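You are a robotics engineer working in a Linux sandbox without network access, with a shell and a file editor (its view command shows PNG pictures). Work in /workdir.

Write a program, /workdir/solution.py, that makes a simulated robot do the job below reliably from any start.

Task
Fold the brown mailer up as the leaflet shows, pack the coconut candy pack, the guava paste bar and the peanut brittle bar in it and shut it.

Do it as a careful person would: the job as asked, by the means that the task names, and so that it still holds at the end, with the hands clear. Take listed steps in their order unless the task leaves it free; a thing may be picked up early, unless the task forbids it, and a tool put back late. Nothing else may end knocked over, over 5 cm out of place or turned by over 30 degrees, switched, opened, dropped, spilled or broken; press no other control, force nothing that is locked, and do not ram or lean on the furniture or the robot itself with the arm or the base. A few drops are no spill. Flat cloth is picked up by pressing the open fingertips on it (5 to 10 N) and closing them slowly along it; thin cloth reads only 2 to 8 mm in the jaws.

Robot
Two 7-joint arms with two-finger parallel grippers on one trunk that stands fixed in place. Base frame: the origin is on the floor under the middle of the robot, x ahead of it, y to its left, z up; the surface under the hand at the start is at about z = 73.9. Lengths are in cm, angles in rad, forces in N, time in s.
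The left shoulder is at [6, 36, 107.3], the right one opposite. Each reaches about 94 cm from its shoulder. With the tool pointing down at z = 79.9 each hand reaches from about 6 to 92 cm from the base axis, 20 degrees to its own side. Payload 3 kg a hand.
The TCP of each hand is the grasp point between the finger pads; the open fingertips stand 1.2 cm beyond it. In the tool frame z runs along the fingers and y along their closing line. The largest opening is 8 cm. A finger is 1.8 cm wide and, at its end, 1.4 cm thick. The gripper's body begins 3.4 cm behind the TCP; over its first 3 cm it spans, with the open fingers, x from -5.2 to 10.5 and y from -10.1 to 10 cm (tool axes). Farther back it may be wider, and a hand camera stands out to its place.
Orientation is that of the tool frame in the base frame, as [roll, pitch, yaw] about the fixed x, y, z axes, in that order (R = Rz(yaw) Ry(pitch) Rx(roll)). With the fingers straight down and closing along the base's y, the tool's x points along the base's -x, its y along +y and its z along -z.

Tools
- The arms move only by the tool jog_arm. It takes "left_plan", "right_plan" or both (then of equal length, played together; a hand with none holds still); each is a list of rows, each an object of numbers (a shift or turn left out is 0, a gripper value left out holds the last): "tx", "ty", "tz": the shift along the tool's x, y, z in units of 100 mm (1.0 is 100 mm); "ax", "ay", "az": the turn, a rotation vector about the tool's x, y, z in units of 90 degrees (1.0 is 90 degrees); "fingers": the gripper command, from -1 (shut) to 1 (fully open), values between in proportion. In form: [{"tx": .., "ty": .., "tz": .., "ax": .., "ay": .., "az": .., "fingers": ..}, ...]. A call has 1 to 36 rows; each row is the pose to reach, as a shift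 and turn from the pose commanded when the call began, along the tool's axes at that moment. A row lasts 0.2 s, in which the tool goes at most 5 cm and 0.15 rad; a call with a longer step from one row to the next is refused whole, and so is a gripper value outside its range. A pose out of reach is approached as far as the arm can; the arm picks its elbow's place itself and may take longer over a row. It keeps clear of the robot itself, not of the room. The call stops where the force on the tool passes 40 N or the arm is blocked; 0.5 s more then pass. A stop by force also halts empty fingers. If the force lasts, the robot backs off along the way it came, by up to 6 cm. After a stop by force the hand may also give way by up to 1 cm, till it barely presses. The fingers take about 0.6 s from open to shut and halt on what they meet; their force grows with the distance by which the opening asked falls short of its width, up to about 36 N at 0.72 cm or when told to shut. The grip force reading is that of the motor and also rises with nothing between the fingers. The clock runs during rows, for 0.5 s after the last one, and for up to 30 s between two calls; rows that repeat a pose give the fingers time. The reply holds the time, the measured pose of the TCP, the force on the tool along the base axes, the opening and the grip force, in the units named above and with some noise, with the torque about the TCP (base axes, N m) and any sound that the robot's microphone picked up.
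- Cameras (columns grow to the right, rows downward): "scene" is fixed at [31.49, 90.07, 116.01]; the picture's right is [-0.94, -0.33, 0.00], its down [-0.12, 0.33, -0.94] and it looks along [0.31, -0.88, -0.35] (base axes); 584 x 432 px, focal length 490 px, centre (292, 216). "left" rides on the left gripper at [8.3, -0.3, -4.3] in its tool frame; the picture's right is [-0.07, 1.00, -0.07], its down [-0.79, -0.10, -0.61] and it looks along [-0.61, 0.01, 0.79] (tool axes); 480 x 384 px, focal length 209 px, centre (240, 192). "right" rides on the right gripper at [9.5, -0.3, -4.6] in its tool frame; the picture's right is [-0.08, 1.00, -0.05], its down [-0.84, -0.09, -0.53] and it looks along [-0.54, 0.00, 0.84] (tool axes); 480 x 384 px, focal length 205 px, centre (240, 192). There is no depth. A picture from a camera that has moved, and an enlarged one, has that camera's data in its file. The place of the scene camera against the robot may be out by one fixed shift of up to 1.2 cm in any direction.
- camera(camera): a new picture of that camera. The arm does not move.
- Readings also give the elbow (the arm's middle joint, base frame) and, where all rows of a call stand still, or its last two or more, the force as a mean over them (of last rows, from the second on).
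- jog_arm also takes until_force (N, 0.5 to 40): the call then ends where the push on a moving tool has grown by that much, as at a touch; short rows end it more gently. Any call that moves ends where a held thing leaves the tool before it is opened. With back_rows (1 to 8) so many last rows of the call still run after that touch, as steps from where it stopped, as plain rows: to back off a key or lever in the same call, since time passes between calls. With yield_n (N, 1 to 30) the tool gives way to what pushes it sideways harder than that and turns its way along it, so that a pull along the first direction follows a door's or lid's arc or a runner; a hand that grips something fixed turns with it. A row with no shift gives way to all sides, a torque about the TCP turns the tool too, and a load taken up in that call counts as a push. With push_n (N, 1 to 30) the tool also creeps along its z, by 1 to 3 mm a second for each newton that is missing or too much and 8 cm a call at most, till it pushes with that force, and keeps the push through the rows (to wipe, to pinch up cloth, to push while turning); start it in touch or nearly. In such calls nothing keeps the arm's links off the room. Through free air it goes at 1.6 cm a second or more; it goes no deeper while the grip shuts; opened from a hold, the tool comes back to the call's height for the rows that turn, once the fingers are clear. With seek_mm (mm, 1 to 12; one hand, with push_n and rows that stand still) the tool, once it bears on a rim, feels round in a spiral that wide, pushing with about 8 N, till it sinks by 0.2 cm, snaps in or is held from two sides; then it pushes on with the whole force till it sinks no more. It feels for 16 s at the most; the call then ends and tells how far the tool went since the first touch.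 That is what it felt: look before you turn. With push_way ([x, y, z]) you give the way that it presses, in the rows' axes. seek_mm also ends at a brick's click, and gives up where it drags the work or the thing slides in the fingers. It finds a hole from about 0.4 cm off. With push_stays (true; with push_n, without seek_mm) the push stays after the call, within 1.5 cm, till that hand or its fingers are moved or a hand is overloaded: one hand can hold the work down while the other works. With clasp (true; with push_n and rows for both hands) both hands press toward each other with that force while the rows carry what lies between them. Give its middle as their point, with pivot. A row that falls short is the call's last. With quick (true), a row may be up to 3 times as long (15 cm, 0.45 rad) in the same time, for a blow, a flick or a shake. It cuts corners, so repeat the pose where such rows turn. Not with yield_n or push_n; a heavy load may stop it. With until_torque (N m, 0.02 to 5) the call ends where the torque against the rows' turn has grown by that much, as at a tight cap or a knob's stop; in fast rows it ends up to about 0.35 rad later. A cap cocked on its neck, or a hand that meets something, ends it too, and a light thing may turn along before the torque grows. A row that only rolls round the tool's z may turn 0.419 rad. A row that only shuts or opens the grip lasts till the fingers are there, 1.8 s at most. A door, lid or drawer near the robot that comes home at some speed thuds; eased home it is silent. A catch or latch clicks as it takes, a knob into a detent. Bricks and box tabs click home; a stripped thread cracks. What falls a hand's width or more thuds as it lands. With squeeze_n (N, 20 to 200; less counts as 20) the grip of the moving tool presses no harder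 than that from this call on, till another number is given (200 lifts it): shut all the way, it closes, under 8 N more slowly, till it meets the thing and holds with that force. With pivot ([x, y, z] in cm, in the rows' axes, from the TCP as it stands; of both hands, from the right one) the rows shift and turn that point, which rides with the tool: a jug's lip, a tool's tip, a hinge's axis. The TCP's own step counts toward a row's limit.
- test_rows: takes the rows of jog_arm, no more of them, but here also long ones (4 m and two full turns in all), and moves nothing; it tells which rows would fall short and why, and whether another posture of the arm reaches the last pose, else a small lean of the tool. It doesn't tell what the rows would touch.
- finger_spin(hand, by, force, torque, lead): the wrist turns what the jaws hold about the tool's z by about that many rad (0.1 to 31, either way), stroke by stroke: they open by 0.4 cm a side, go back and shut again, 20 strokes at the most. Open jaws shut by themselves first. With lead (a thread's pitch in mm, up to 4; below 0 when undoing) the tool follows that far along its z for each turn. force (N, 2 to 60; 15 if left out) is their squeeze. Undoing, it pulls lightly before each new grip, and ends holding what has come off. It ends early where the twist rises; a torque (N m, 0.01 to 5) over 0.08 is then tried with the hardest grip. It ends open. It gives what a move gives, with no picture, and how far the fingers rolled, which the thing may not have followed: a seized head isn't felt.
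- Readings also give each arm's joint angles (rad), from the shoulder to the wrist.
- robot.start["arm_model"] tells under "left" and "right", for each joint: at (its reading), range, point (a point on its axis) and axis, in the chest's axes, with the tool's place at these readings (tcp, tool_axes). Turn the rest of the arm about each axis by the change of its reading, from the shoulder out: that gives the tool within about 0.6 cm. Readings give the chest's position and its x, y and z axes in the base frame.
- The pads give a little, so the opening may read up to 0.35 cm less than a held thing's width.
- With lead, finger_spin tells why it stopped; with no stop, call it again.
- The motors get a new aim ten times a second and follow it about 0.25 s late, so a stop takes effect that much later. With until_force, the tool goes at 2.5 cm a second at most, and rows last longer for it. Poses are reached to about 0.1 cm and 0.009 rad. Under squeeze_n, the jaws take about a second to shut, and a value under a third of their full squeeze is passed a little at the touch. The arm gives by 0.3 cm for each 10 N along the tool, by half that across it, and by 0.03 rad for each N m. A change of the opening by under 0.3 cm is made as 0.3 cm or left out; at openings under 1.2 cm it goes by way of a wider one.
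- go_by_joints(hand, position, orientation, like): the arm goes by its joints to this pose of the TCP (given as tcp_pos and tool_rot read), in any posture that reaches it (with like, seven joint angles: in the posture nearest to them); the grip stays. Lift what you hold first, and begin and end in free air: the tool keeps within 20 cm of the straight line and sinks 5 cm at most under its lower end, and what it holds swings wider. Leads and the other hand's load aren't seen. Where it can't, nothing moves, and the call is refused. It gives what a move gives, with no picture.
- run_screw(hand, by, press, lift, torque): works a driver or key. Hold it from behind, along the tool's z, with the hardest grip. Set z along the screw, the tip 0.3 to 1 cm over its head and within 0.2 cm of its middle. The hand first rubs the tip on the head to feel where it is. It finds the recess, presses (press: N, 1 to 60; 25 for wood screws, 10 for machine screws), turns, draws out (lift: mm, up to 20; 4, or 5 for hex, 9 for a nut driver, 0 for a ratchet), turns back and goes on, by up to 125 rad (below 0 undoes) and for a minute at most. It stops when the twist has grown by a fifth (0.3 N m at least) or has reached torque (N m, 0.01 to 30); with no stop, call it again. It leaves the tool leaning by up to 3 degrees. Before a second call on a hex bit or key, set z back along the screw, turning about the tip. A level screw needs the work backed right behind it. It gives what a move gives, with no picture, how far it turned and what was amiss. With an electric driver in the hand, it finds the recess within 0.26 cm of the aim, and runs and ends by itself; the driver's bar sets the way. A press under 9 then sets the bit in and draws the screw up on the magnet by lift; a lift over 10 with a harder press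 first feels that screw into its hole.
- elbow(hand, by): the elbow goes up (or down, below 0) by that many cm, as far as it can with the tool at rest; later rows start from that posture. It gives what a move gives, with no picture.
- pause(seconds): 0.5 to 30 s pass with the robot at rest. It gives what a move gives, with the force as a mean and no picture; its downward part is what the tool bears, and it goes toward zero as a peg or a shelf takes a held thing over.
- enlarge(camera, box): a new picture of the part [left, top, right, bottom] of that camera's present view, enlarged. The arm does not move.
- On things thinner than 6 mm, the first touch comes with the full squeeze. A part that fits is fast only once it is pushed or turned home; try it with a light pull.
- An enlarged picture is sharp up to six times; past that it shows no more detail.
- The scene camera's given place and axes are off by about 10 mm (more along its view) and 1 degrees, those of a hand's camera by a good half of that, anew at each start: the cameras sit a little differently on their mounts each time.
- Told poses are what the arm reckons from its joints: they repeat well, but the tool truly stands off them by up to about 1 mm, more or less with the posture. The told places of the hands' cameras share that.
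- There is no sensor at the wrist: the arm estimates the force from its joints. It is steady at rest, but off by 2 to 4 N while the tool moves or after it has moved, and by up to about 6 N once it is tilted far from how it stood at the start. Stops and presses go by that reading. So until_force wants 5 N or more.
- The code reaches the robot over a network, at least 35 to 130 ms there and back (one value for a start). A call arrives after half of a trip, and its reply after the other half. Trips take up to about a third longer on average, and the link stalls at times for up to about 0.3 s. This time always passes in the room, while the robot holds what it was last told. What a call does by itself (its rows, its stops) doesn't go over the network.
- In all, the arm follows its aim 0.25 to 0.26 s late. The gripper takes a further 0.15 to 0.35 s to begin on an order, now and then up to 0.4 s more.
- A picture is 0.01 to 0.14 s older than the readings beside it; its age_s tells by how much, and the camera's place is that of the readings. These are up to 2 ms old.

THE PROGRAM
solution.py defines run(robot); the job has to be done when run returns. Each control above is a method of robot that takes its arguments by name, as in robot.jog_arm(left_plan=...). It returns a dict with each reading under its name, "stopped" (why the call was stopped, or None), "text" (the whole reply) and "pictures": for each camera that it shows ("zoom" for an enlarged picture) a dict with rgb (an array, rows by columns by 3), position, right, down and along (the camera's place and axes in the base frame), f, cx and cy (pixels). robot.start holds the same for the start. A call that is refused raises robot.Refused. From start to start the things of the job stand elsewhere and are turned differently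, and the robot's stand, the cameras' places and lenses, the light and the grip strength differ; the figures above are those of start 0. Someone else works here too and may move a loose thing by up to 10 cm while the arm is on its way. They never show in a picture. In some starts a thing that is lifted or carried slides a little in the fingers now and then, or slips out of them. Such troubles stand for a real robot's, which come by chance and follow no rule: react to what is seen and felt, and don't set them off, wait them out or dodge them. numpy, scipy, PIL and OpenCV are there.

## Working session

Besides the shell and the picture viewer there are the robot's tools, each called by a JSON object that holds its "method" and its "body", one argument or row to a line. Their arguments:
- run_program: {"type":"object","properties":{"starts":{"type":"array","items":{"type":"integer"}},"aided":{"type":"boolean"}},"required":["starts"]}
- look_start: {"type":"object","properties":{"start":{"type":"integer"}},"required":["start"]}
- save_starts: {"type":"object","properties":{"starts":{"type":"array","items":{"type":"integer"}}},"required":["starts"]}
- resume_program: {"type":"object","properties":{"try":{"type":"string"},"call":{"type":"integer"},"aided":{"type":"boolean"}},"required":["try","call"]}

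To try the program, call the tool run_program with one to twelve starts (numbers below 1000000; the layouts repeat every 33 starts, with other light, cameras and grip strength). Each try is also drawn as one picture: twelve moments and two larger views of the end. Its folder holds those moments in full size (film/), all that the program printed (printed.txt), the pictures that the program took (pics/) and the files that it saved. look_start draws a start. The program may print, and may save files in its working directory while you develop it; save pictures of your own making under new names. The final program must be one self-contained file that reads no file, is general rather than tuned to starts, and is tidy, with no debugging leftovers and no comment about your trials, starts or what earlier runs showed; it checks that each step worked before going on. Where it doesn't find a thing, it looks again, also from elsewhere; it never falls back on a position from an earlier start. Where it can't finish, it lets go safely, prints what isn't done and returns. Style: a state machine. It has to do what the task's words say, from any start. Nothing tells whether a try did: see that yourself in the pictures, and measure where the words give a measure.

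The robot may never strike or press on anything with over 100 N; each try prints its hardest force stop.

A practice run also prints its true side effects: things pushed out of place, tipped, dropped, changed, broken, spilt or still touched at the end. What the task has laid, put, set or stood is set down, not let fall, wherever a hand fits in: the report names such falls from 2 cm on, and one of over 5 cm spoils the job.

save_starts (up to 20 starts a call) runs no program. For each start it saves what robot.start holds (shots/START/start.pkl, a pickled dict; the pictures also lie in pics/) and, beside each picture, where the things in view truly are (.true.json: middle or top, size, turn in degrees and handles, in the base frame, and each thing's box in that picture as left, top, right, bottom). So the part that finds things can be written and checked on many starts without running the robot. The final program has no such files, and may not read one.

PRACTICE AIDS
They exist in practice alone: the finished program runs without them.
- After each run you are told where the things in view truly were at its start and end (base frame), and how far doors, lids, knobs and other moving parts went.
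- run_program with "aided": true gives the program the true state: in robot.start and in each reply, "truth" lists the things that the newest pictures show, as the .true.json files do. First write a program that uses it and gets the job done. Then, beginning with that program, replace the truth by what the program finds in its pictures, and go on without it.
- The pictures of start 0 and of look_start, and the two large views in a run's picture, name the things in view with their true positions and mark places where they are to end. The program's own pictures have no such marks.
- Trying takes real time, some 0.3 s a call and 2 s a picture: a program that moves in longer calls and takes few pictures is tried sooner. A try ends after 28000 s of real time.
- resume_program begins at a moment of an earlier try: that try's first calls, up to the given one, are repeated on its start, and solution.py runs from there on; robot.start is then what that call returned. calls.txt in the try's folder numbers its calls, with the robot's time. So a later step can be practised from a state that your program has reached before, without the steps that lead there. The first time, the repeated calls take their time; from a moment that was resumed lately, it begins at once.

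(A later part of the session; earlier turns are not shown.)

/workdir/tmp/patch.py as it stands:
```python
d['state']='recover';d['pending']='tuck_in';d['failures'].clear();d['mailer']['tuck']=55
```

```bash
cd /workdir && cat dev/build.py dev/hooks.py dev/brief.sh; ls; ls runs 2>/dev/null | tail -5
```

```text
# usage: build.py [final] [stop=STATE] [resume=RUN:CALL]
import sys,glob,re,zlib,base64
a=dict((x.split('=')+[1])[:2] for x in sys.argv[1:])
src=''.join(open(f).read() for f in sorted(glob.glob('/workdir/src/?_*.py')))
if 'final' not in a:
    job=src[src.index('class Job'):]
    names=[n for n in re.findall(r'    def (\w+)\(self\):',job) if re.search(r'self\.'+n+r'\b(?!\()',job)]
    res=None
    if 'resume' in a:
        r,n=a['resume'].split(':');import pickle;d=pickle.load(open(f'/workdir/runs/{r}/state{n}.pkl','rb'));exec(open('/workdir/tmp/patch.py').read() if 'patch' in a else '');res=(int(n),base64.b85encode(zlib.compress(pickle.dumps(d))))
    src+=open('/workdir/dev/hooks.py').read()+f'\n_STATES={names!r}\n_STOP={a.get("stop")!r}\n_RESUME={res!r}\n'
    if 'extra' in a: src+=open(a['extra']).read()
compile(src,'s','exec');open('/workdir/solution.py','w').write(src)


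# ======== DEV HOOKS
import pickle, builtins, sys, traceback, base64, zlib, time
np.set_printoptions(precision=2,suppress=True,linewidth=220)
_log=open('log.txt','w');_det=open('detail.txt','w')
def LOG(*a): builtins.print(*a,file=_log,flush=True);builtins.print(*a,file=_det,flush=True)
def print(*a): builtins.print(*a);':' not in a[0][:16] and LOG('PRINT',*a)
def _tru(r): return {t['name'].replace('brown mailer ',''):t for t in r.get('truth') or []}
_REF={'front wall':(0,-5.65),'back wall':(0,5.65),'left outer wall':(-9.82,0),'right outer wall':(9.82,0)}
_FLAT={'left inner wall':(-18.02,0),'right inner wall':(18.02,0),'left wall top':(-17.33,0),'right wall top':(17.33,0),'lid':(0,13.15)}
def _fitbox(T):
    m=T['brown mailer'];a=[(0,0)];b=[m['centre'][:2]]
    for n,p in {**_REF,**_FLAT}.items():
        if n in T and (n in _REF or abs(T[n]['pivot'][2]-m['centre'][2])<.25): a.append(p);b.append(T[n]['pivot'][:2])
    a=np.array(a,float);b=np.array(b);A0=a-a.mean(0);B0=b-b.mean(0)
    t=np.degrees(np.arctan2((A0[:,0]*B0[:,1]-A0[:,1]*B0[:,0]).sum(),(A0*B0).sum())) if len(a)>2 else m['yaw']
    t=m['yaw']+np.clip(wrapped(t-m['yaw']),-.5,.5);c=b.mean(0)-rot(Z,t)[:2,:2]@a.mean(0)
    return dict(x=c[0],y=c[1],z=m['centre'][2]-.15,yaw=t)
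def _ab(n): return ''.join(w[0] for w in n.split()).upper() if n!='lid' else 'lid'
def _err(J,T,m=None):
    m=m or J.mailer
    if 'brown mailer' not in T or not m: return ''
    t=_fitbox(T);D=np.linalg.inv(frame_of(m))@frame_of(t)
    return f"[{D[0,3]:.2f} {D[1,3]:.2f} {D[2,3]:.1f} {wrapped(t['yaw']-m['yaw']):.1f}{' t%d'%T['brown mailer']['tilt'] if T['brown mailer']['tilt'] else ''}]"
def _skeleton(model,r,h):
    m=model[h];q=np.array(r[h+'_joint angles'])-m['at'];T=np.eye(4);P=[]
    for i in range(7):
        P.append(apply(T,m['point'][i]));a=np.array(m['axis'][i]);T=T@hinge(np.array(m['point'][i]),a/np.linalg.norm(a),np.degrees(q[i]))
    tcp=apply(T,m['tcp']);P.append(tcp+(P[-1]-tcp)*1.0)
    z=(tcp-P[6])/np.linalg.norm(tcp-P[6]);P=[P[0],P[2],P[3],P[4],tcp-20.7*z,tcp-7*z]
    return np.array(P)+r['chest position']
def _gap(model,r):
    S=[np.concatenate([np.linspace(a,b,12) for a,b in zip(P,P[1:])]) for P in (_skeleton(model,r,h) for h in HANDS)]
    D=np.linalg.norm(S[0][:,None]-S[1],axis=-1);i,j=np.unravel_index(D.argmin(),D.shape);return D.min(),f'{i/12:.1f}/{j/12:.1f}'
_MODEL={'left': {'at': [0.35151, -0.10856, 0.08831, 2.22128, 0.01065, 1.02887, 0.43389], 'axis': [[0.0, 0.0, -1.0], [0.3442, 0.9389, 0.0], [0.1018, -0.0373, -0.9941], [0.4251, 0.9051, 0.0096], [-0.7774, 0.3597, 0.516], [0.4202, 0.9075, 0.0004], [0.0001, -0.0004, 1.0]], 'point': [[6.0, 36.0, 0.0], [6.0, 36.0, 0.0], [2.78, 37.18, 31.41], [10.2, 33.68, 32.3], [43.88, 18.0, 19.56], [43.88, 18.0, 19.56], [51.86, 14.31, 8.85]], 'tcp': [51.86, 14.31, -1.15]}, 'right': {'at': [0.03072, -0.18117, 0.00419, 2.43299, 0.0007, 0.88977, 0.03403], 'axis': [[0.0, 0.0, 1.0], [-0.0307, 0.9995, 0.0], [-0.18, -0.0055, 0.9836], [-0.0348, 0.9994, -0.0008], [0.7764, 0.0266, -0.6297], [-0.0343, 0.9994, -0.0002], [-0.0002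, -0.0002, -1.0]], 'point': [[6.0, -36.0, 0.0], [6.0, -36.0, 0.0], [0.31, -36.17, 31.08], [8.42, -35.89, 32.57], [43.43, -34.68, 14.8], [43.43, -34.68, 14.8], [52.22, -34.38, 4.1]], 'tcp': [52.22, -34.39, -5.9]}}
class _Spy:
    def __init__(s,robot,n=0): s._r=robot;s.n=n;s.J=None;s.T={};s.seen={};s.seen2={};s.start=robot.start;s.Refused=robot.Refused;s.t=0;s.fm={};s.rd=open('readings.pkl','wb')
    def changes(s,seen,th=1.2):
        ch=[]
        for n,t in sorted(s.T.items()):
            if 'now' in t and abs(t['now']-seen.get(n,0))>th: ch.append(f"{_ab(n)}={t['now']:.0f}");seen[n]=t['now']
            if n in SWEETS and seen is s.seen2 and np.abs(np.subtract([*t['centre'],t.get('tilt',0)/10],seen.get(n,0))).max()>.25: ch.append(f"{n[:3]}={t['centre']}t{t.get('tilt','')}".replace(' ',''));seen[n]=[*t['centre'],t.get('tilt',0)/10]
        return ' '.join(ch)
    def __getattr__(s,name):
        def call(**k):
            f=sys._getframe(1)
            while isinstance(f.f_locals.get('self'),Arms): f=f.f_back
            s.n+=1
            r=getattr(s._r,name)(**k);s.T=_tru(r);s.t=r.get('t',s.t);J=s.J
            if J is None or 'left_tcp_pos' not in r: return r
            B=frame_of(J.mailer) if J.mailer else np.eye(4);I=np.linalg.inv(B);o=[]
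            for h in HANDS:
                T=pose(r[h+'_tcp_pos'],Rotation.from_euler('xyz',r[h+'_tool_rot']).as_matrix());F=B[:3,:3].T@r[h+'_ft_force']
                if np.linalg.norm(F)>max(14,s.fm.get(f.f_code.co_name,0)): s.fm[f.f_code.co_name]=round(np.linalg.norm(F))
                o.append(f"{h[0].upper()}{apply(I@T,TIP*Z).round(1)}F{F.round().astype(int)}w{r[h+'_width']}" if h+'_plan' in k else f"{h[0]}F{F.round().astype(int)}")
            g=_gap(_MODEL,r);o.append(f"g{g[0]:.0f}@{g[1]} q3:{r['left_joint angles'][2]:.1f},{r['right_joint angles'][2]:.1f}");pickle.dump((s.n,f.f_code.co_name,{k:v for k,v in r.items() if k.startswith(('left_','right_','chest p'))},J.mailer),s.rd);s.rd.flush()
            if g[0]<s.fm.get('gap',(17,))[0]: s.fm['gap']=(round(float(g[0]),1),s.n)
            ex={k:v for k,v in r.items() if k not in('text','truth','pictures','t','stops so far') and v and not k.startswith(('left_','right_','chest','stopped in')) and 'joints allow' not in k}
            builtins.print(s.n,f.f_code.co_name,*o,s.changes(s.seen2),_err(J,s.T),file=_det,flush=True)
            if ex: LOG('   !',s.n,f.f_code.co_name,str(ex)[:200])
            return r
        return call
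def run(robot):
    S=_Spy(robot,_RESUME[0] if _RESUME else 0)
    if 'left_tcp_pos' not in S.start: S.start=S.pause(seconds=.5)
    J=S.J=Job(S);shots=open('shots.pkl','wb')
    if _RESUME:
        d=pickle.loads(zlib.decompress(base64.b85decode(_RESUME[1])));J.arms.aim=d.pop('aim');J.arms.held=d.pop('held');first=d.pop('state');tb=d.pop('table');J.__dict__.update(d)
        if tb: J.table=Table.__new__(Table);J.table.__dict__.update({k:v.astype('f') if isinstance(v,np.ndarray) else v for k,v in tb.items()})
    def wrap_state(name):
        fn=getattr(J,name)
        def state():
            LOG(f"{name} #{S.n} t{S.t:.0f}",S.changes(S.seen),_err(J,S.T),S.fm or '');S.fm={}
            d={k:v for k,v in J.__dict__.items() if k not in('robot','arms','survey_views','table','last_look','pending') and not callable(v)}
            d.update(pending=J.pending and J.pending.__name__,held=J.arms.held,aim=J.arms.aim,state=name,table=J.table and {k:(np.clip(v,-30,30)*4).round().astype('f2')/4 if isinstance(v,np.ndarray) else v for k,v in J.table.__dict__.items()})
            pickle.dump(d,open(f'state{S.n}.pkl','wb'))
            if name==_STOP: return None
            try: return fn()
            except (Trouble,robot.Refused):
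                tb=traceback.extract_tb(sys.exc_info()[2]);LOG('   TROUBLE',S.n,'>'.join(t.name for t in tb[1:5]),str(sys.exc_info()[1])[:250],S.changes(S.seen));raise
        state.__name__=name;state.__doc__=fn.__doc__;setattr(J,name,state)
    for name in _STATES: wrap_state(name)
    if J.pending: J.pending=getattr(J,J.pending)
    if _RESUME and first!='survey':
        sv=J.survey
        def once(): J.survey=sv;return getattr(J,first)
        once.__name__='survey';J.survey=once
    view=J.view
    def view2(hand):
        v=view(hand);pickle.dump(dict(n=S.n,hand=hand,picture={**v.picture,'fingers':[(f,__import__('types').SimpleNamespace(**vars(s))) for f,s in v.picture['fingers']]},tone=v.tone,mount=J.mounts[hand],mailer=dict(J.mailer),sweets=copy.deepcopy(J.sweets),truth=S.T,fn=[f.name for f in traceback.extract_stack()[-6:-1]],tools={h:J.arms.measured(h) for h in HANDS},widths={h:J.arms.opening(h) for h in HANDS}),shots);shots.flush();return v
    J.view=view2
    bs=View.bare_share
    def bs2(v,s): r=bs(v,s);r>.005 and LOG('BARE',S.n,round(float(r),3));return r
    View.bare_share=bs2
    global fit_outline
    fo=fit_outline
    def fit2(shape,guess,doubt,views,*a,**k):
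        f=fo(shape,guess,doubt,views,*a,**k)
        if shape is mailer_shape and (S.n!=S.__dict__.get('lastfit') or f.share<.45):
            S.lastfit=S.n
            h=views[0].hand;g=distance(J.arms.aim[h],J.arms.measured(h))
            LOG(f'   fit#{S.n}{h[0]} {f.matched} {f.share:.2f}',_err(J,S.T,guess),'->',_err(J,S.T,f.state) or np.array([f.state[k]-guess[k] for k in ('x','y','yaw')]),*[f"{k[0]+' '+k.split(' ',1)[1] if ' ' in k else k}={f.state[k]:.0f}" for k in doubt if k in PANELS],'|',S.changes(S.seen),f'off{g[0]:.2f},{g[1]:.3f}' if g[0]>.08 or g[1]>.004 else '')
        return f
    fit_outline=fit2
    t0=time.time()
    try: J.run()
    except Exception: LOG(''.join(traceback.format_exc().splitlines(True)[-7:])[:700])
    if J.work: LOG('work',*[np.array([p[k] for k in('x','y','yaw')]) for p in (J.work,J.edge)],J.first)
    LOG(f'END #{S.n} t{S.t:.0f} real{time.time()-t0:.0f}',S.changes(S.seen),S.fm or '')
#!/bin/bash
# usage: brief.sh N  -> compact log of last N runs
for d in $(ls -d /workdir/runs/*/ | sort -V | tail -${1:-1}); do echo "== $d"
python3 - "$d" <<'PY'
import sys,re
out=[];worst=[0,0];sh=1
for l in open(sys.argv[1]+'log.txt'):
    l=l.rstrip()
    if l.lstrip().startswith('fit#'):
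        p=l.split();m=re.search(r'-> \[\s*(\S+)\s+(\S+)\s+(\S+)\s*([^\s\]]*)',l)
        e=max(abs(float(m[1])),abs(float(m[2])));a=re.findall(r'(?:[lr] )?[a-z ]+=-?\d+',l.split('|')[0].split(']')[-1])
        if float(p[2])<.5 or e>.25 or int(p[1])<50: out.append('\n'+l[:150]+'\n')
        else:
            a=[''.join(w[0] for w in x.split('=')[0].split())+x.split('=')[1] for x in a]
            t=l.split('|')[1].replace('=','').split()
            if a: out.append('('+' '.join(a)+('|'+' '.join(t) if t else '')+')')
    elif re.match(r'\w+ #\d+ t',l): out.append(l.split()[0]+l.split()[1]+(re.sub(r"[' ]",'',l[l.index('{'):]) if '{' in l and re.search(r": ([3-9]\d|1\d\d)",l) else '')+(' '+' '.join(l.split()[2:4]) if l.startswith('END') else ''))
    elif 'click' in l and 'stopped' not in l: out.append('click')
    else: out.append('\n'+l[:230]+'\n')
print(re.sub(r'\n\s*\n','\n',' '.join(out)))
PY
done; date
dev
pics
runs
shots
solution.py
src
start0
tmp
112_start75
112_start79
112_start82
113_start75
114_start75
```

```bash
cd /workdir && sed -n 325,640p src/f_job.py
```

```text
            self.pinch_rim(OTHER[hand])
            self.draw_to(place)
            self.stand_back()
        return shift > 0

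    def release(self, hand, name):
        self.let_go(hand, min(self.sweets[name]["width"] + 0.7, 6.2))

    # -- states: after a failure

    def recover(self):
        """Gets the working hand clear, and the holding hand back to its place."""
        self.last_look = self.presser = None
        if self.mailer is None:
            return self.pending
        if self.holder and not self.arms.pinches(self.holder):
            self.holder = None
        for hand in HANDS:
            if hand != self.holder:
                self.withdraw(hand)
                self.arms.unwind(hand, 114)
        if self.pending in (self.survey, self.plan_slide):
            return self.pending
        self.arms.move({hand: self.arms.route(hand, self.aside(hand)) for hand in HANDS if hand != self.holder})
        if self.pending in (self.pack_sweet, self.lower_lid, self.tuck_in):
            return self.pending
        if self.holder is None:
            return self.catch_front if self.pending == self.fold_back else self.take_front
        self.lower_base()
        return self.pending

    def catch_front(self):
        """Takes the front wall in the air if the mailer has come to rest on its lid, and sets the base down."""
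        hand = self.first
        self.arms.move({each: [self.at(each, [27, 0, 24], facing(85))] for each in HANDS}, 8)
        views = [self.view(each) for each in HANDS]
        self.mailer = sprung_back(views, self.mailer)
        self.track(views)
        tipped, front = self.mailer.pop("base"), self.mailer["front"]
        if tipped < 12:
            return self.take_front

        def on_wall(share, length):
            tool = self.on_front(hand, front + share * (90 - front), length)
            return self.swung(tool, BACK_CREASE, (share - 1) * tipped)

        self.arms.approach(hand, [raised(on_wall(0, 10), 4), on_wall(0, 10), on_wall(0, 4.3)], 6)
        self.pinch(hand, "front wall")
        self.arms.go(hand, [on_wall(share, 5) for share in np.linspace(0, 1, 7)], step=1.2)
        self.holder, self.mailer["front"] = hand, 90
        self.set_down()
        self.free(hand)
        return self.pending

    def give_up(self):
        """Lets go of everything, with the mailer standing on the table."""
        if self.holder:
            self.withdraw(OTHER[self.holder])
            self.lower_base()
        for hand in HANDS if self.mailer else ():
            self.withdraw(hand)
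        return None

    # -- states: getting ready

    def survey(self):
        """Finds the blank, and by its known outline how the hand cameras really sit."""
        self.rise()
        pictures = []
        for station in STATIONS + (OUTER_STATIONS if self.failures else ()):
            self.go_overhead(station)
            pictures += [(self.arms.picture(hand), hand) for hand in HANDS]
        views = [View(*picture) for picture in pictures]
        self.mailer = find_blank(views, 74.0)
        self.tones = {hand: card_tone([v for v in views if v.hand == hand], self.mailer) for hand in HANDS}
        self.survey_views = [View(picture, hand, self.tones[hand]) for picture, hand in pictures]
        self.calibrate({"z": 1.5})
        return self.feel_table

    def calibrate(self, also):
        mounts = {(hand, i): doubt for hand in HANDS for i, doubt in enumerate(MOUNT_DOUBT)}
        fit = fit_outline(mailer_shape, self.mailer, {"x": 3, "y": 3, "yaw": 5, **mounts, **also},
                          self.survey_views, (16, 12, 8, 5, 3, 3))
        if fit.share < 0.6:
            raise Trouble("the pictures do not agree on where the mailer lies")
        self.mounts = {hand: mount_of(fit.state, hand) for hand in HANDS}
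        self.mailer = {key: fit.state[key] for key in PIVOT}
        views = [view.corrected(self.mounts[view.hand]) for view in self.survey_views]
        self.sweets = find_sweets(views, self.mailer, SWEETS)
        if len(self.sweets) < len(SWEETS):
            raise Trouble("not all the sweets are to be seen")
        self.table = Table(views, self.mailer, self.sweets)

    def feel_table(self):
        """Measures the table's height with the fingertips of both hands."""
        things = [mailer_shape(self.mailer), *map(sweet_shape, self.sweets.values())]
        bare = ((Grid.away_from(Grid.drawn(footprint(sum(things, [])))) > 4)
                & (self.table.inside > 4) & (self.table.room > 13))
        heights = []
        for hand in HANDS:
            spots = Grid.POINTS[bare & (reach_of(hand, Grid.POINTS) > 33) & (Grid.POINTS[..., 1] * SIDE[hand] < 0)]
            spot = spots[np.linalg.norm(spots - [46, -18 * SIDE[hand]], axis=1).argmin()]
            touch = tool_at([*spot, self.mailer["z"]], facing(90 + easy_yaw(hand, spot)))
            self.arms.approach(hand, self.arms.route(hand, raised(touch, 28)) + [raised(touch, 4), raised(touch, 0.9)], 0)
            self.arms.touch_down(hand)
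            heights.append(self.arms.aim[hand][2, 3] - TIP + 0.01)
            self.arms.lift(hand, 30, step=4.5)
        if np.ptp(heights) > 0.22:
            raise Trouble("the hands do not agree on the table's height")
        self.mailer["z"] = np.mean(heights)
        self.calibrate({})
        self.work = self.table.work_place()
        self.first, self.edge = self.table.edge_place(self.work)
        return self.plan_slide

    def plan_slide(self):
        """Looks at the table afresh and decides what to move next."""
        self.rise()
        self.go_overhead(STATIONS[-1])
        views = [self.view(hand) for hand in HANDS]
        self.mailer = find_blank(views, self.table.z)
        self.track(views)
        self.sweets.update(find_sweets(views, self.mailer, SWEETS))
        before, self.path = self.path, self.table.slide_path(self.mailer, self.edge)
        if before and len(self.path) < len(before) - 3:
            del self.failures["slide_blank"]
        return self.park_sweet if self.in_the_way() else self.slide_blank

    def in_the_way(self):
        away = Grid.away_from(room_needed(self.path, self.work))
        return [name for name, sweet in self.sweets.items()
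                if away[Grid.drawn(footprint(sweet_shape(sweet)))].min() < 1]

    def park_sweet(self):
        """Sets a sweet down out of the mailer's way, or first one that hems it in."""
        blocking = self.in_the_way()
        name = max(SWEETS, key=lambda name: (self.grip_frame(self.side_of(self.sweets[name]), name)[1] > 0.4,
                                             name in blocking))
        hand, others = self.side_of(self.sweets[name]), [self.sweets[other] for other in SWEETS if other != name]
        spot = self.table.parking_place(hand, self.sweets[name], others, room_needed(self.path, self.work))
        self.pick(hand, name)
        yaw = easy_yaw(hand, spot) + np.clip(twist_of(hand, self.last_grip), -90, 90)
        place = tool_at([*spot, self.table.z + 0.55], facing(90 + yaw))
        self.arms.go(hand, self.arms.route(hand, raised(place, 3.5)), step=2)
        self.arms.go(hand, place, step=0.5)
        self.release(hand, name)
        self.arms.lift(hand, 6)
        self.sweets[name].update(x=spot[0], y=spot[1], yaw=yaw)
        return self.plan_slide

    def slide_blank(self):
        """Slides the blank toward the table's edge with a fingertip in two of its inner corners."""
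        count, grips = self.table.stroke(self.path)
        if count < 2:
            raise Trouble("the hands have no room to slide the mailer")

        def tools(places, gap, *heights):
            return {hand: [frame_of(place) @ corner_tool(*grips[hand], gap, z) for place in places for z in heights]
                    for hand in HANDS}

        above = tools([self.mailer], 0.5, 29, 9)
        self.arms.move({hand: self.arms.route(hand, high) + [low] for hand, (high, low) in above.items()}, 0, step=4.5)
        self.track([self.view(hand) for hand in HANDS])
        if not self.lies_at(self.path[0]):
            raise Trouble("the mailer has been moved")
        self.arms.move(tools([self.mailer], 0.5, 2.5), step=1.5)
        try:
            self.arms.move(tools([self.mailer], 0.5, 0.1), step=0.4, until_force=12)
            self.arms.move(tools([self.mailer] + self.path[1:count], 0, 0.1), step=1.2)
            self.mailer = dict(self.path[count - 1])
            self.arms.move(tools([self.mailer], 0.4, 0.1))
        finally:
            self.arms.move({hand: [raised(tool, 6)] for hand, tool in self.arms.aim.items()}, step=2)
        return self.lift_front if count == len(self.path) else self.plan_slide

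    # -- states: the tray

    def lift_front(self):
        """Lifts the jutting front wall from below and stands it up."""
        hand, other = self.first, OTHER[self.first]
        self.rise()
        self.go_overhead(STATIONS[1])
        self.track([self.view(each) for each in HANDS])
        opening, press = 7.9, facing(90, 24)
        jut = -self.table.depth(apply(frame_of(self.mailer), [GRIP_X * SIDE[hand], FRONT_CREASE - WALL, 0]))
        if jut < OVERHANG - 0.9 or not self.lies_at(self.edge):
            raise Trouble("the mailer does not lie at the table's edge")
        start = self.under_front(hand, 0, 14, opening, 1.3, gap=1.2)
        self.arms.move({hand: self.arms.route(hand, raised(start, 6)),
                        other: self.arms.route(other, self.at(other, [6, 4, 8], press))}, opening, step=4.5)
        self.press_flat(other, [3, 4], press, opening)
        self.arms.go(hand, [start] + [self.under_front(hand, angle, nod, opening, depth) for angle, nod, depth in (
            (0, 14, 1.3), (6, 21, 1.7), (12, 26, 1.95), (24, 33, 2.5))], step=0.8)
        for angle, opening, depth in ((33, 6, 2.9), (41, 4.2, 3.2), (48, 2.6, 3.4)):
            self.arms.go(hand, self.under_front(hand, angle, 35, opening, depth), opening, step=0.2)
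        self.arms.go(hand, self.on_front(hand, 55, 4.1))
        self.pinch(hand, "front wall")
        self.arms.go(other, [raised(self.arms.aim[other], 3), self.at(other, [10, 4, 10], press)])
        self.stand_front_up(hand)
        return self.draw_to_work

    def draw_to_work(self):
        """Brings the mailer to where both arms have room for it."""
        other = OTHER[self.holder]
        self.draw_to(self.work, other)
        self.set_down()
        self.look(other)
        if not self.arms.pinches(self.holder) or not self.lies_at(self.work):
            raise Trouble("the mailer has not come along")
        return self.fold_back

    def fold_back(self):
        """Holds the lid down and swings the base over it, which creases the back wall."""
        hand, other = self.holder, OTHER[self.holder]
        self.look(other, "back")
        if self.mailer["back"] > 48:
            return self.crease_back
        axes, corner = facing(180, 12, -15), (FINGER_HALF_WIDTH, FINGER_THICKNESS, 0)
        height = 18 * np.tan(np.radians(self.mailer["back"]))
        self.arms.go(other, [self.at(other, [12, 14, 7 + height], facing(135))]
                     + [self.at(other, [8, 20, z], axes, corner) for z in (4 + height, 1.2, -0.4)], 0,
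                     step=[3, 3, 0.7, 0.25])
        with contextlib.suppress(Trouble):
            self.arms.go(hand, [self.carried(angle) for angle in SWING[4:]])
        if not self.arms.pinches(hand):
            raise Trouble("the front wall has slipped out of the fingers")
        self.arms.wait(5)
        self.mailer["back"] = 60
        self.lower_base(80)
        self.arms.go(other, [raised(self.arms.aim[other], 4), self.at(other, [19, 16, 12], facing(150)),
                             self.at(other, [30, 12, 20], facing(120)), self.at(other, [32, 3, 24], facing(90))])
        self.lower_base()
        self.look(other, "back")
        self.expect("back", 48, 100)
        return self.crease_back

    def crease_back(self):
        """Bends the back wall far over the base, so that it springs back to upright."""
        hand, other = self.holder, OTHER[self.holder]
        self.look(other, "back")
        self.arms.go(other, self.at(other, [22, 0, 14], facing(90, 15)), 6)
        self.press_flat(other, [22, 0], facing(90, 15), 6)
        self.arms.go(hand, [self.swung(self.hold, FRONT_CREASE, angle) for angle in (12, 23, 35)])
        self.let_go(hand, 4)
        self.mailer["front"] = 48
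        self.arms.go(hand, [self.on_front(hand, 55, 8.5), self.at(hand, [GRIP_X, -8, 11], facing(90)),
                            self.at(hand, [18, -3, 19], facing(90))])

        def behind(angle, length=6.7):
            c, s = cos_sin(angle)
            point = [2, BACK_CREASE + length * c + CARD / 2 * s, CARD / 2 + length * s - CARD / 2 * c]
            return self.at(hand, point, facing(180, nod=-np.interp(angle, [125, 145], [12, 0])), BLIND_SIDE)

        over, rest = [(105, 22.5), (118, 22), (129, 21), (130, 15), (130, 8)], min(self.mailer["back"], 75)
        self.arms.go(hand, [self.at(hand, [21, 10, 28], facing(140)), behind(rest, 29.5),
                            behind(rest - 5, 27), behind(rest - 4, 23)], 0)
        self.arms.go(hand, [behind(*place) for place in [(75, 22.5), (90, 22.5), *over, (130, 6.7)]], step=1.2)
        self.arms.go(hand, [behind(angle) for angle in range(139, 164, 6)], step=0.15)
        self.arms.wait(5 + 5 * self.failures["crease_back"])
        self.mailer.update({"back": 93, "left back ear": -37, "right back ear": -37})
        self.arms.go(hand, [behind(150), behind(135)] + [behind(*place) for place in [*over[::-1], (85, 23)]], step=1.5)
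        self.arms.go(hand, [behind(85, 29), self.at(hand, [20, 3, 29], facing(120))])
        self.look(hand, "back", "front")
        self.expect("back", 85, 110)
        self.finish("back wall")
        self.first, self.pending = hand, self.fold_ears
        return self.take_front

    def take_front(self):
        """Takes hold of the front wall where it has sprung back to."""
        hand, other = self.first, OTHER[self.first]
        self.look(hand, *(() if self.formed() else ("back", "front")), "lid")
        if self.mailer["front"] > 75:
            self.pinch_rim(hand)
            if not self.lies_at(self.work):
                self.draw_to(self.work, other)
            return self.pending
        start = self.under_front(hand, 30, 30, 5.4, gap=1)
        self.arms.approach(hand, [self.at(hand, [GRIP_X, -9, 13], facing(90)), raised(start, 5), start], 5.4)
        self.arms.go(hand, self.on_front(hand, 55), step=1)
        self.pinch(hand, "front wall")
        self.arms.go(other, [raised(self.arms.aim[other], 3), self.at(other, [24, -4, 14], facing(60))], 4)
        self.stand_front_up(hand)
        self.set_down()
        self.free(hand)
        return self.pending

    def fold_ears(self):
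        """Folds the two ears of one side square to their walls."""
        hand = self.hand_for("ears")
        front, back = f"{hand} front ear", f"{hand} back ear"
        self.look(hand, "back", front, back)
        for ear, fold in ((front, self.fold_front_ear), (back, self.fold_back_ear)):
            if self.mailer[ear] < 77:
                fold(hand, 5 + 5 * self.failures["fold_ears"])
                self.mailer[ear] = 87
        self.look(hand, "back", front, back)
        self.expect(front, 77, 125)
        self.expect(back, 77, 125)
        self.finish(f"{hand} ears")
        return self.fold_wall if f"{OTHER[hand]} ears" in self.done else self.fold_ears

    def fold_front_ear(self, hand, seconds):
        """Sweeps the ear round with the shut fingers, far enough to spring back square."""
        def beside(angle, z=5.1, gap=0.0):
            c, s = cos_sin(angle)
            across, along = np.abs(cos_sin(angle + 25))
            gap += CARD / 2 + FINGER_HALF_WIDTH * across + FINGER_THICKNESS * along
            return self.at(hand, [9.49 + 3.3 * c + gap * s, FRONT_CREASE + 3.3 * s - gap * c, z], facing(-25))

        self.arms.approach(hand, [beside(0, 9, 1.2), beside(0, gap=1.2)], 0)
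        self.arms.go(hand, [beside(angle) for angle in range(0, 151, 10)])
        self.arms.wait(seconds)
        self.arms.go(hand, [beside(angle) for angle in range(135, 59, -15)] + [beside(60, 12)])

    def fold_back_ear(self, hand, seconds):
```

```bash
cd /workdir && cat src/a_geom.py src/b_model.py src/d_arms.py
```

```text
"""Folds the brown mailer, packs three sweets into it and shuts it.

The job is a state machine (class Job). Lengths are in cm and angles in degrees.

Mailer frame: the origin lies on the table under the middle of the mailer's base,
x runs to the right, y toward the lid and z up. Moves are written for the right
hand working on the right side; they are mirrored for the left hand.
"""
import contextlib
import copy
import itertools
import re
from collections import Counter, namedtuple

import cv2
import numpy as np
from scipy.spatial.transform import Rotation

HANDS = ("left", "right")
OTHER = {"left": "right", "right": "left"}
SIDE = {"left": -1, "right": 1}
COCONUT, GUAVA, PEANUT = SWEETS = ("coconut candy pack", "guava paste bar", "peanut brittle bar")


class Trouble(Exception):
    """A step did not have the result that it should have."""


# ---------------------------------------------------------------- geometry

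X, Y, Z = np.eye(3)


def rot(axis, degrees):
    return Rotation.from_rotvec(np.asarray(axis, float) * np.radians(degrees)).as_matrix()


def pose(position, axes=np.eye(3)):
    result = np.eye(4)
    result[:3, :3], result[:3, 3] = axes, position
    return result


def hinge(point, axis, degrees):
    """The turn about an axis through a point."""
    turn = rot(axis, degrees)
    return pose(point - turn @ point, turn)


def apply(frame, points):
    return np.asarray(points, float) @ frame[:3, :3].T + frame[:3, 3]


def raised(frame, by):
    return pose([0, 0, by]) @ frame


def distance(a, b):
    """The shift and the turn (rad) between two poses."""
    turn = Rotation.from_matrix(a[:3, :3].T @ b[:3, :3])
    return np.linalg.norm(a[:3, 3] - b[:3, 3]), turn.magnitude()


def blend(a, b, share):
    turn = Rotation.from_matrix(a[:3, :3].T @ b[:3, :3]).as_rotvec()
    axes = a[:3, :3] @ Rotation.from_rotvec(turn * share).as_matrix()
    return pose(a[:3, 3] + share * (b[:3, 3] - a[:3, 3]), axes)


def cos_sin(degrees):
    return np.cos(np.radians(degrees)), np.sin(np.radians(degrees))


def wrapped(degrees):
    return (degrees + 180) % 360 - 180


def at_height(points, z):
    points = np.asarray(points, float)
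    return np.concatenate([points, np.full(points.shape[:-1] + (1,), z)], -1)


def rectangle(left, right, low, high):
    return [(left, low), (right, low), (right, high), (left, high)]


# ---------------------------------------------------------------- shapes
# A thing's state is a dict: x, y, z, yaw, and its fold angles or its size.

CARD = 0.3
SWEET_HEIGHT = 1.65


class Slab:
    """A flat outline of some thickness, with points and outward normals along its rim."""

    def __init__(self, corners, thickness=CARD, spacing=0.8):
        corners = np.array(corners, float)
        if cv2.contourArea(corners.astype(np.float32), oriented=True) < 0:
            corners = corners[::-1]
        rim, normals = [], []
        for a, b in zip(corners, np.roll(corners, -1, 0)):
            length = np.linalg.norm(b - a)
            count = max(1, round(length / spacing))
            rim += [a + (b - a) * (i + 0.5) / count for i in range(count)]
            normals += [np.array([b[1] - a[1], a[0] - b[0]]) / length] * count
        self.corners, self.thickness = corners, thickness
        self.rim, self.normals = np.array(rim), np.array(normals)


Panel = namedtuple("Panel", "parent crease outward slab")


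def mailer_panels():
    """The cutting pattern: each panel hangs on its parent, 'crease' cm along 'outward'."""
    def both_halves(half):
        return Slab(half + [(-x, y) for x, y in half[::-1]])

    front = [(0.5, -12.15), (1.05, -13.1), (9.5, -13.1), (9.5, -5.65)]
    tuck = [(8.3, 24.12), (8.3, 28.75), (8.0, 29.9), (7.15, 30.75), (6.0, 31.05)]
    ear = [(9.5, 5.95), (14.35, 5.95), (14.75, 6.4), (14.75, 11.35), (12.3, 12.75), (9.5, 12.95)]
    wing = [(8.7, 13.4), (10, 13.6), (11.3, 14.2), (12.9, 15.35), (14.2, 16.6), (15.35, 18),
            (15.35, 21.1), (8.7, 23.45)]
    inner = [(18.02, -5.4), (25.45, -5.1), (25.45, 5.1), (18.02, 5.4)]
    panels = {
        "base": Panel(None, -5.65, -Y, both_halves([(9.82, -5.65), (9.82, 5.65)])),
        "front": Panel("base", 5.65, -Y, both_halves(front)),
        "back": Panel("base", 5.65, Y, both_halves([(9.5, 5.65), (9.5, 13.15)])),
        "lid": Panel("back", 13.15, Y, both_halves([(8.7, 13.15), (8.7, 24.12)])),
        "tuck": Panel("lid", 24.12, Y, both_halves(tuck)),
    }
    for side, sign in SIDE.items():
        for name, parent, crease, corners in (
                ("front ear", "front", 9.49, np.multiply(ear, [1, -1])),
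                ("back ear", "back", 9.49, ear),
                ("wing", "lid", 8.7, wing),
                ("wall", "base", 9.82, rectangle(9.82, 17.33, -5.8, 5.8)),
                ("top", f"{side} wall", 17.33, rectangle(17.33, 18.02, -5.6, 5.6)),
                ("inner", f"{side} top", 18.02, inner)):
            slab = Slab(np.multiply(corners, [sign, 1]))
            panels[f"{side} {name}"] = Panel(parent, crease, sign * X, slab)
    return panels


PANELS = mailer_panels()
SWEET = Slab(rectangle(-5, 5, -2.5, 2.5), SWEET_HEIGHT, 0.5)


def frame_of(state):
    return pose([state["x"], state["y"], state["z"]], rot(Z, state["yaw"]))


def folded(state, name, angle):
    """The state with one crease at another angle. A side wall's three creases go together."""
    return {**state, **{name.replace("wall", panel): angle for panel in ("wall", "top", "inner")}}


def panel_frames(state):
    """For each panel, the frame that takes it from the flat pattern to where it stands."""
    frames = {None: frame_of(state)}
    for name, panel in PANELS.items():
        crease = panel.crease * panel.outward + CARD / 2 * Z
        axis = [panel.outward[1], -panel.outward[0], 0]
        frames[name] = frames[panel.parent] @ hinge(crease, axis, state.get(name, 0))
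    return frames


def mailer_shape(state):
    frames = panel_frames(state)
    return [(frames[name], panel.slab) for name, panel in PANELS.items()]


def sweet_shape(state):
    return [(frame_of(state) @ np.diag([state["length"] / 10, state["width"] / 5, 1, 1]), SWEET)]


def footprint(shape):
    return [apply(frame, at_height(slab.corners, 0))[:, :2] for frame, slab in shape]


# ---------------------------------------------------------------- moving

TIP = 1.2
FINGER_HALF_WIDTH, FINGER_THICKNESS = 0.86, 1.33
SHOULDER = {"left": np.array([6.0, 36.0]), "right": np.array([6.0, -36.0])}
NEAR_REACH, FAR_REACH = 28.5, 78.0
HAND_OUTLINE = np.array([(11, 0, 0), (2.6, 10.2, 0), (-2.6, 10.2, 0), (-5.2, 0, 0),
                         (-2.6, -10.2, 0), (2.6, -10.2, 0)])
CAMERA_SIDE, BLIND_SIDE = (FINGER_HALF_WIDTH, 0, 0), (-FINGER_HALF_WIDTH, 0, 0)


def facing(yaw, lean=0, nod=0):
    """Fingers down, the camera to the front (yaw 0) or outward (yaw 90).

    'lean' tips the wrist outward and 'nod' tips it to the front.
    """
    return rot(X, nod) @ rot(Y, lean) @ rot(Z, yaw) @ np.column_stack([-Y, -X, -Z])


def tool_at(point, axes, spot=(0, 0, 0)):
    """The tool pose that puts 'spot' (tool axes, from between the fingertips) on a point."""
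    return pose(point - axes @ (spot + TIP * Z), axes)


def mirrored(hand, tool):
    return tool if hand == "right" else np.diag([-1, 1, 1, 1]) @ tool @ np.diag([1, -1, 1, 1])


def reach_of(hand, point):
    return np.linalg.norm(point[..., :2] - SHOULDER[hand], axis=-1)


def easy_yaw(hand, point):
    """Where the camera points when the wrist is in the middle of its range."""
    x, y = point[:2] - SHOULDER[hand]
    return np.degrees(np.arctan2(y, x)) - 135 * SIDE[hand]


def twist_of(hand, tool):
    return wrapped(np.degrees(np.arctan2(tool[1, 0], tool[0, 0])) - easy_yaw(hand, tool[:3, 3]))


class Arms:
    """Moves the tools through poses in the base frame."""

    def __init__(self, robot):
        self.robot, self.reading = robot, robot.start
        self.aim, self.held, self.clicks = {}, {}, 0
        self.take_bearings(*HANDS)

    def take_bearings(self, *hands):
        """Reckons the next moves from where these tools really are."""
        self.aim.update({hand: self.measured(hand) for hand in hands})

    def measured(self, hand):
        axes = Rotation.from_euler("xyz", self.reading[f"{hand}_tool_rot"]).as_matrix()
        return pose(self.reading[f"{hand}_tcp_pos"], axes)

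    def give(self, hand):
        """How far the tool is kept from going down to its aim."""
        return self.measured(hand)[2, 3] - self.aim[hand][2, 3]

    def opening(self, hand):
        return self.reading[f"{hand}_width"]

    def wait(self, seconds):
        self.reading = self.robot.pause(seconds=seconds)

    def picture(self, hand):
        """A picture by the hand's camera, with the shape of the fingers that stand in its view."""
        outline = np.array([(-0.2, 1.5), (1.9, 1.5), (6.5, -3.4), (-0.2, -3.4)]) + [self.opening(hand) / 2, 0]
        frame = self.measured(hand) @ pose(-1.2 * X, np.column_stack([Y, Z, X]))
        fingers = [(frame, Slab(outline * [sign, 1], 2.4)) for sign in (-1, 1)]
        return {**self.robot.camera(camera=hand)["pictures"][hand], "fingers": fingers}

    def row(self, hand, tool, opening):
        change = np.linalg.inv(self.aim[hand]) @ tool
        turn = Rotation.from_matrix(change[:3, :3]).as_rotvec() / (np.pi / 2)
        row = dict(zip(("tx", "ty", "tz", "ax", "ay", "az"), map(float, [*change[:3, 3] / 10, *turn])))
        if opening is not None:
            row["fingers"] = float(np.clip(opening / 4 - 1, -1, 1))
        return row

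    def move(self, ways, jaws=None, step=3.0, turn=0.14, halts=3, **options):
        """Leads each hand through its poses. 'jaws' and 'step' hold for all poses or are given for each."""
        count = max(map(len, ways.values()))
        ways = {hand: [self.aim[hand], *way] + [way[-1]] * (count - len(way)) for hand, way in ways.items()}
        rows = []
        for i in range(count):
            gaps = [distance(way[i], way[i + 1]) for way in ways.values()]
            opening, stride = (value[i] if np.ndim(value) else value for value in (jaws, step))
            parts = max(1, int(np.ceil(np.max(np.divide(gaps, [stride, turn])) - 1e-6)))
            rows += [({hand: blend(way[i], way[i + 1], (j + 1) / parts) for hand, way in ways.items()}, opening, stride)
                     for j in range(parts)]
        while rows:
            batch = rows[:36]
            plans = {f"{hand}_plan": [self.row(hand, tools[hand], opening) for tools, opening, _ in batch]
                     for hand in ways}
            self.reading = self.robot.jog_arm(**plans, **options)
            self.clicks += (self.reading.get("heard") or "").count("click")
            stop = self.reading["stopped"] or next(
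                (f"{key}: {why}" for key, why in self.reading.items() if "out of reach" in key), None)
            if stop:
                number = re.search(r"row (\d+)", stop)
                if not (self.get_over(stop, ways) and halts and number):
                    raise Trouble(stop)
                tools, jaws, step = zip(*(rows[int(number[1]) - ("out of reach" not in stop):] or rows[-1:]))
                return self.move({hand: [each[hand] for each in tools] for hand in ways}, jaws, step, turn, halts - 1,
                                 **options)
            self.aim.update(batch[-1][0])
            rows = rows[len(batch):]

    def get_over(self, stop, moving):
        """Takes stock after a call was stopped, and tells whether the move may go on."""
        hand = next((hand for hand in HANDS if f"({hand} hand)" in stop), None)
        self.take_bearings(*moving)
        if hand and "left the tool" in stop:
            still_held = self.carries(hand) if self.held.get(hand) in SWEETS else self.pinches(hand)
            return still_held or not self.held.pop(hand, None)
        if "passed its limit" in stop:
            for resting in set(HANDS) - set(moving):
                wanted = self.aim[resting]
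                self.take_bearings(resting)
                if resting == hand and distance(wanted, self.aim[hand])[0] < 1.5:
                    self.go(hand, wanted, step=0.2)
                    return True
        return "out of reach" in stop

    def pinches(self, hand):
        """Whether the shut jaws have one sheet of card between them."""
        return 0.12 < self.opening(hand) < 0.5

    def carries(self, hand):
        """Whether the jaws press on something as wide as a sweet."""
        return self.opening(hand) > 2 and self.reading[f"{hand}_grip_force"] > 0.8

    def go(self, hand, way, jaws=None, **options):
        self.move({hand: [way] if isinstance(way, np.ndarray) else way}, jaws, **options)

    def approach(self, hand, way, jaws=None, **options):
        """Goes briskly, but slowly on the last leg, where the fingers come near the work."""
        self.go(hand, way, jaws, step=[3.0] * (len(way) - 1) + [0.6], **options)

    def lift(self, hand, by, **options):
        self.go(hand, raised(self.aim[hand], by), **options)

    def touch_down(self, hand):
        """Lowers the tool till something bears it, and leaves it there without a push."""
        if self.give(hand) > 0.15:
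            self.lift(hand, self.give(hand) + 0.3)
        self.take_bearings(hand)
        for _ in range(10):
            self.lift(hand, -0.3, step=0.15)
            if self.give(hand) > 0.15:
                self.lift(hand, self.give(hand))
                return
        raise Trouble(f"the {hand} hand does not meet the table")

    def set_jaws(self, hand, *openings, **options):
        self.go(hand, [self.aim[hand]] * len(openings), openings, **options)

    def unwind(self, hand, height):
        """Takes an arm whose wrist has flipped or whose elbow has swung round back to a posture like its first."""
        joints = self.reading[f"{hand}_joint angles"]
        if abs(joints[2]) < 0.7 and abs(joints[4]) < 2.7 and joints[5] > -0.2:
            return
        with contextlib.suppress(Trouble):
            self.lift(hand, max(0, height - self.aim[hand][2, 3]), step=4.5)
        with contextlib.suppress(self.robot.Refused):
            self.reading = self.robot.go_by_joints(
                hand=hand, position=[42, -30 * SIDE[hand], float(height)], orientation=[np.pi, 0, np.pi],
                like=[0, -0.3, 0, 2.3, 0, 1.1, 0])
        self.take_bearings(hand)

    def route(self, hand, goal):
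        """A way to a far pose that keeps off the shoulder and within the wrist's range."""
        start, way = self.aim[hand], []
        twists = twist_of(hand, start), twist_of(hand, goal)
        for share in (0.25, 0.5, 0.75):
            point = start[:3, 3] + share * (goal[:3, 3] - start[:3, 3])
            stretch = max(1, NEAR_REACH / reach_of(hand, point))
            point[:2] = SHOULDER[hand] + stretch * (point[:2] - SHOULDER[hand])
            way.append(pose(point, facing(90 + easy_yaw(hand, point) + np.interp(share, [0, 1], twists))))
        return way + [goal]
```

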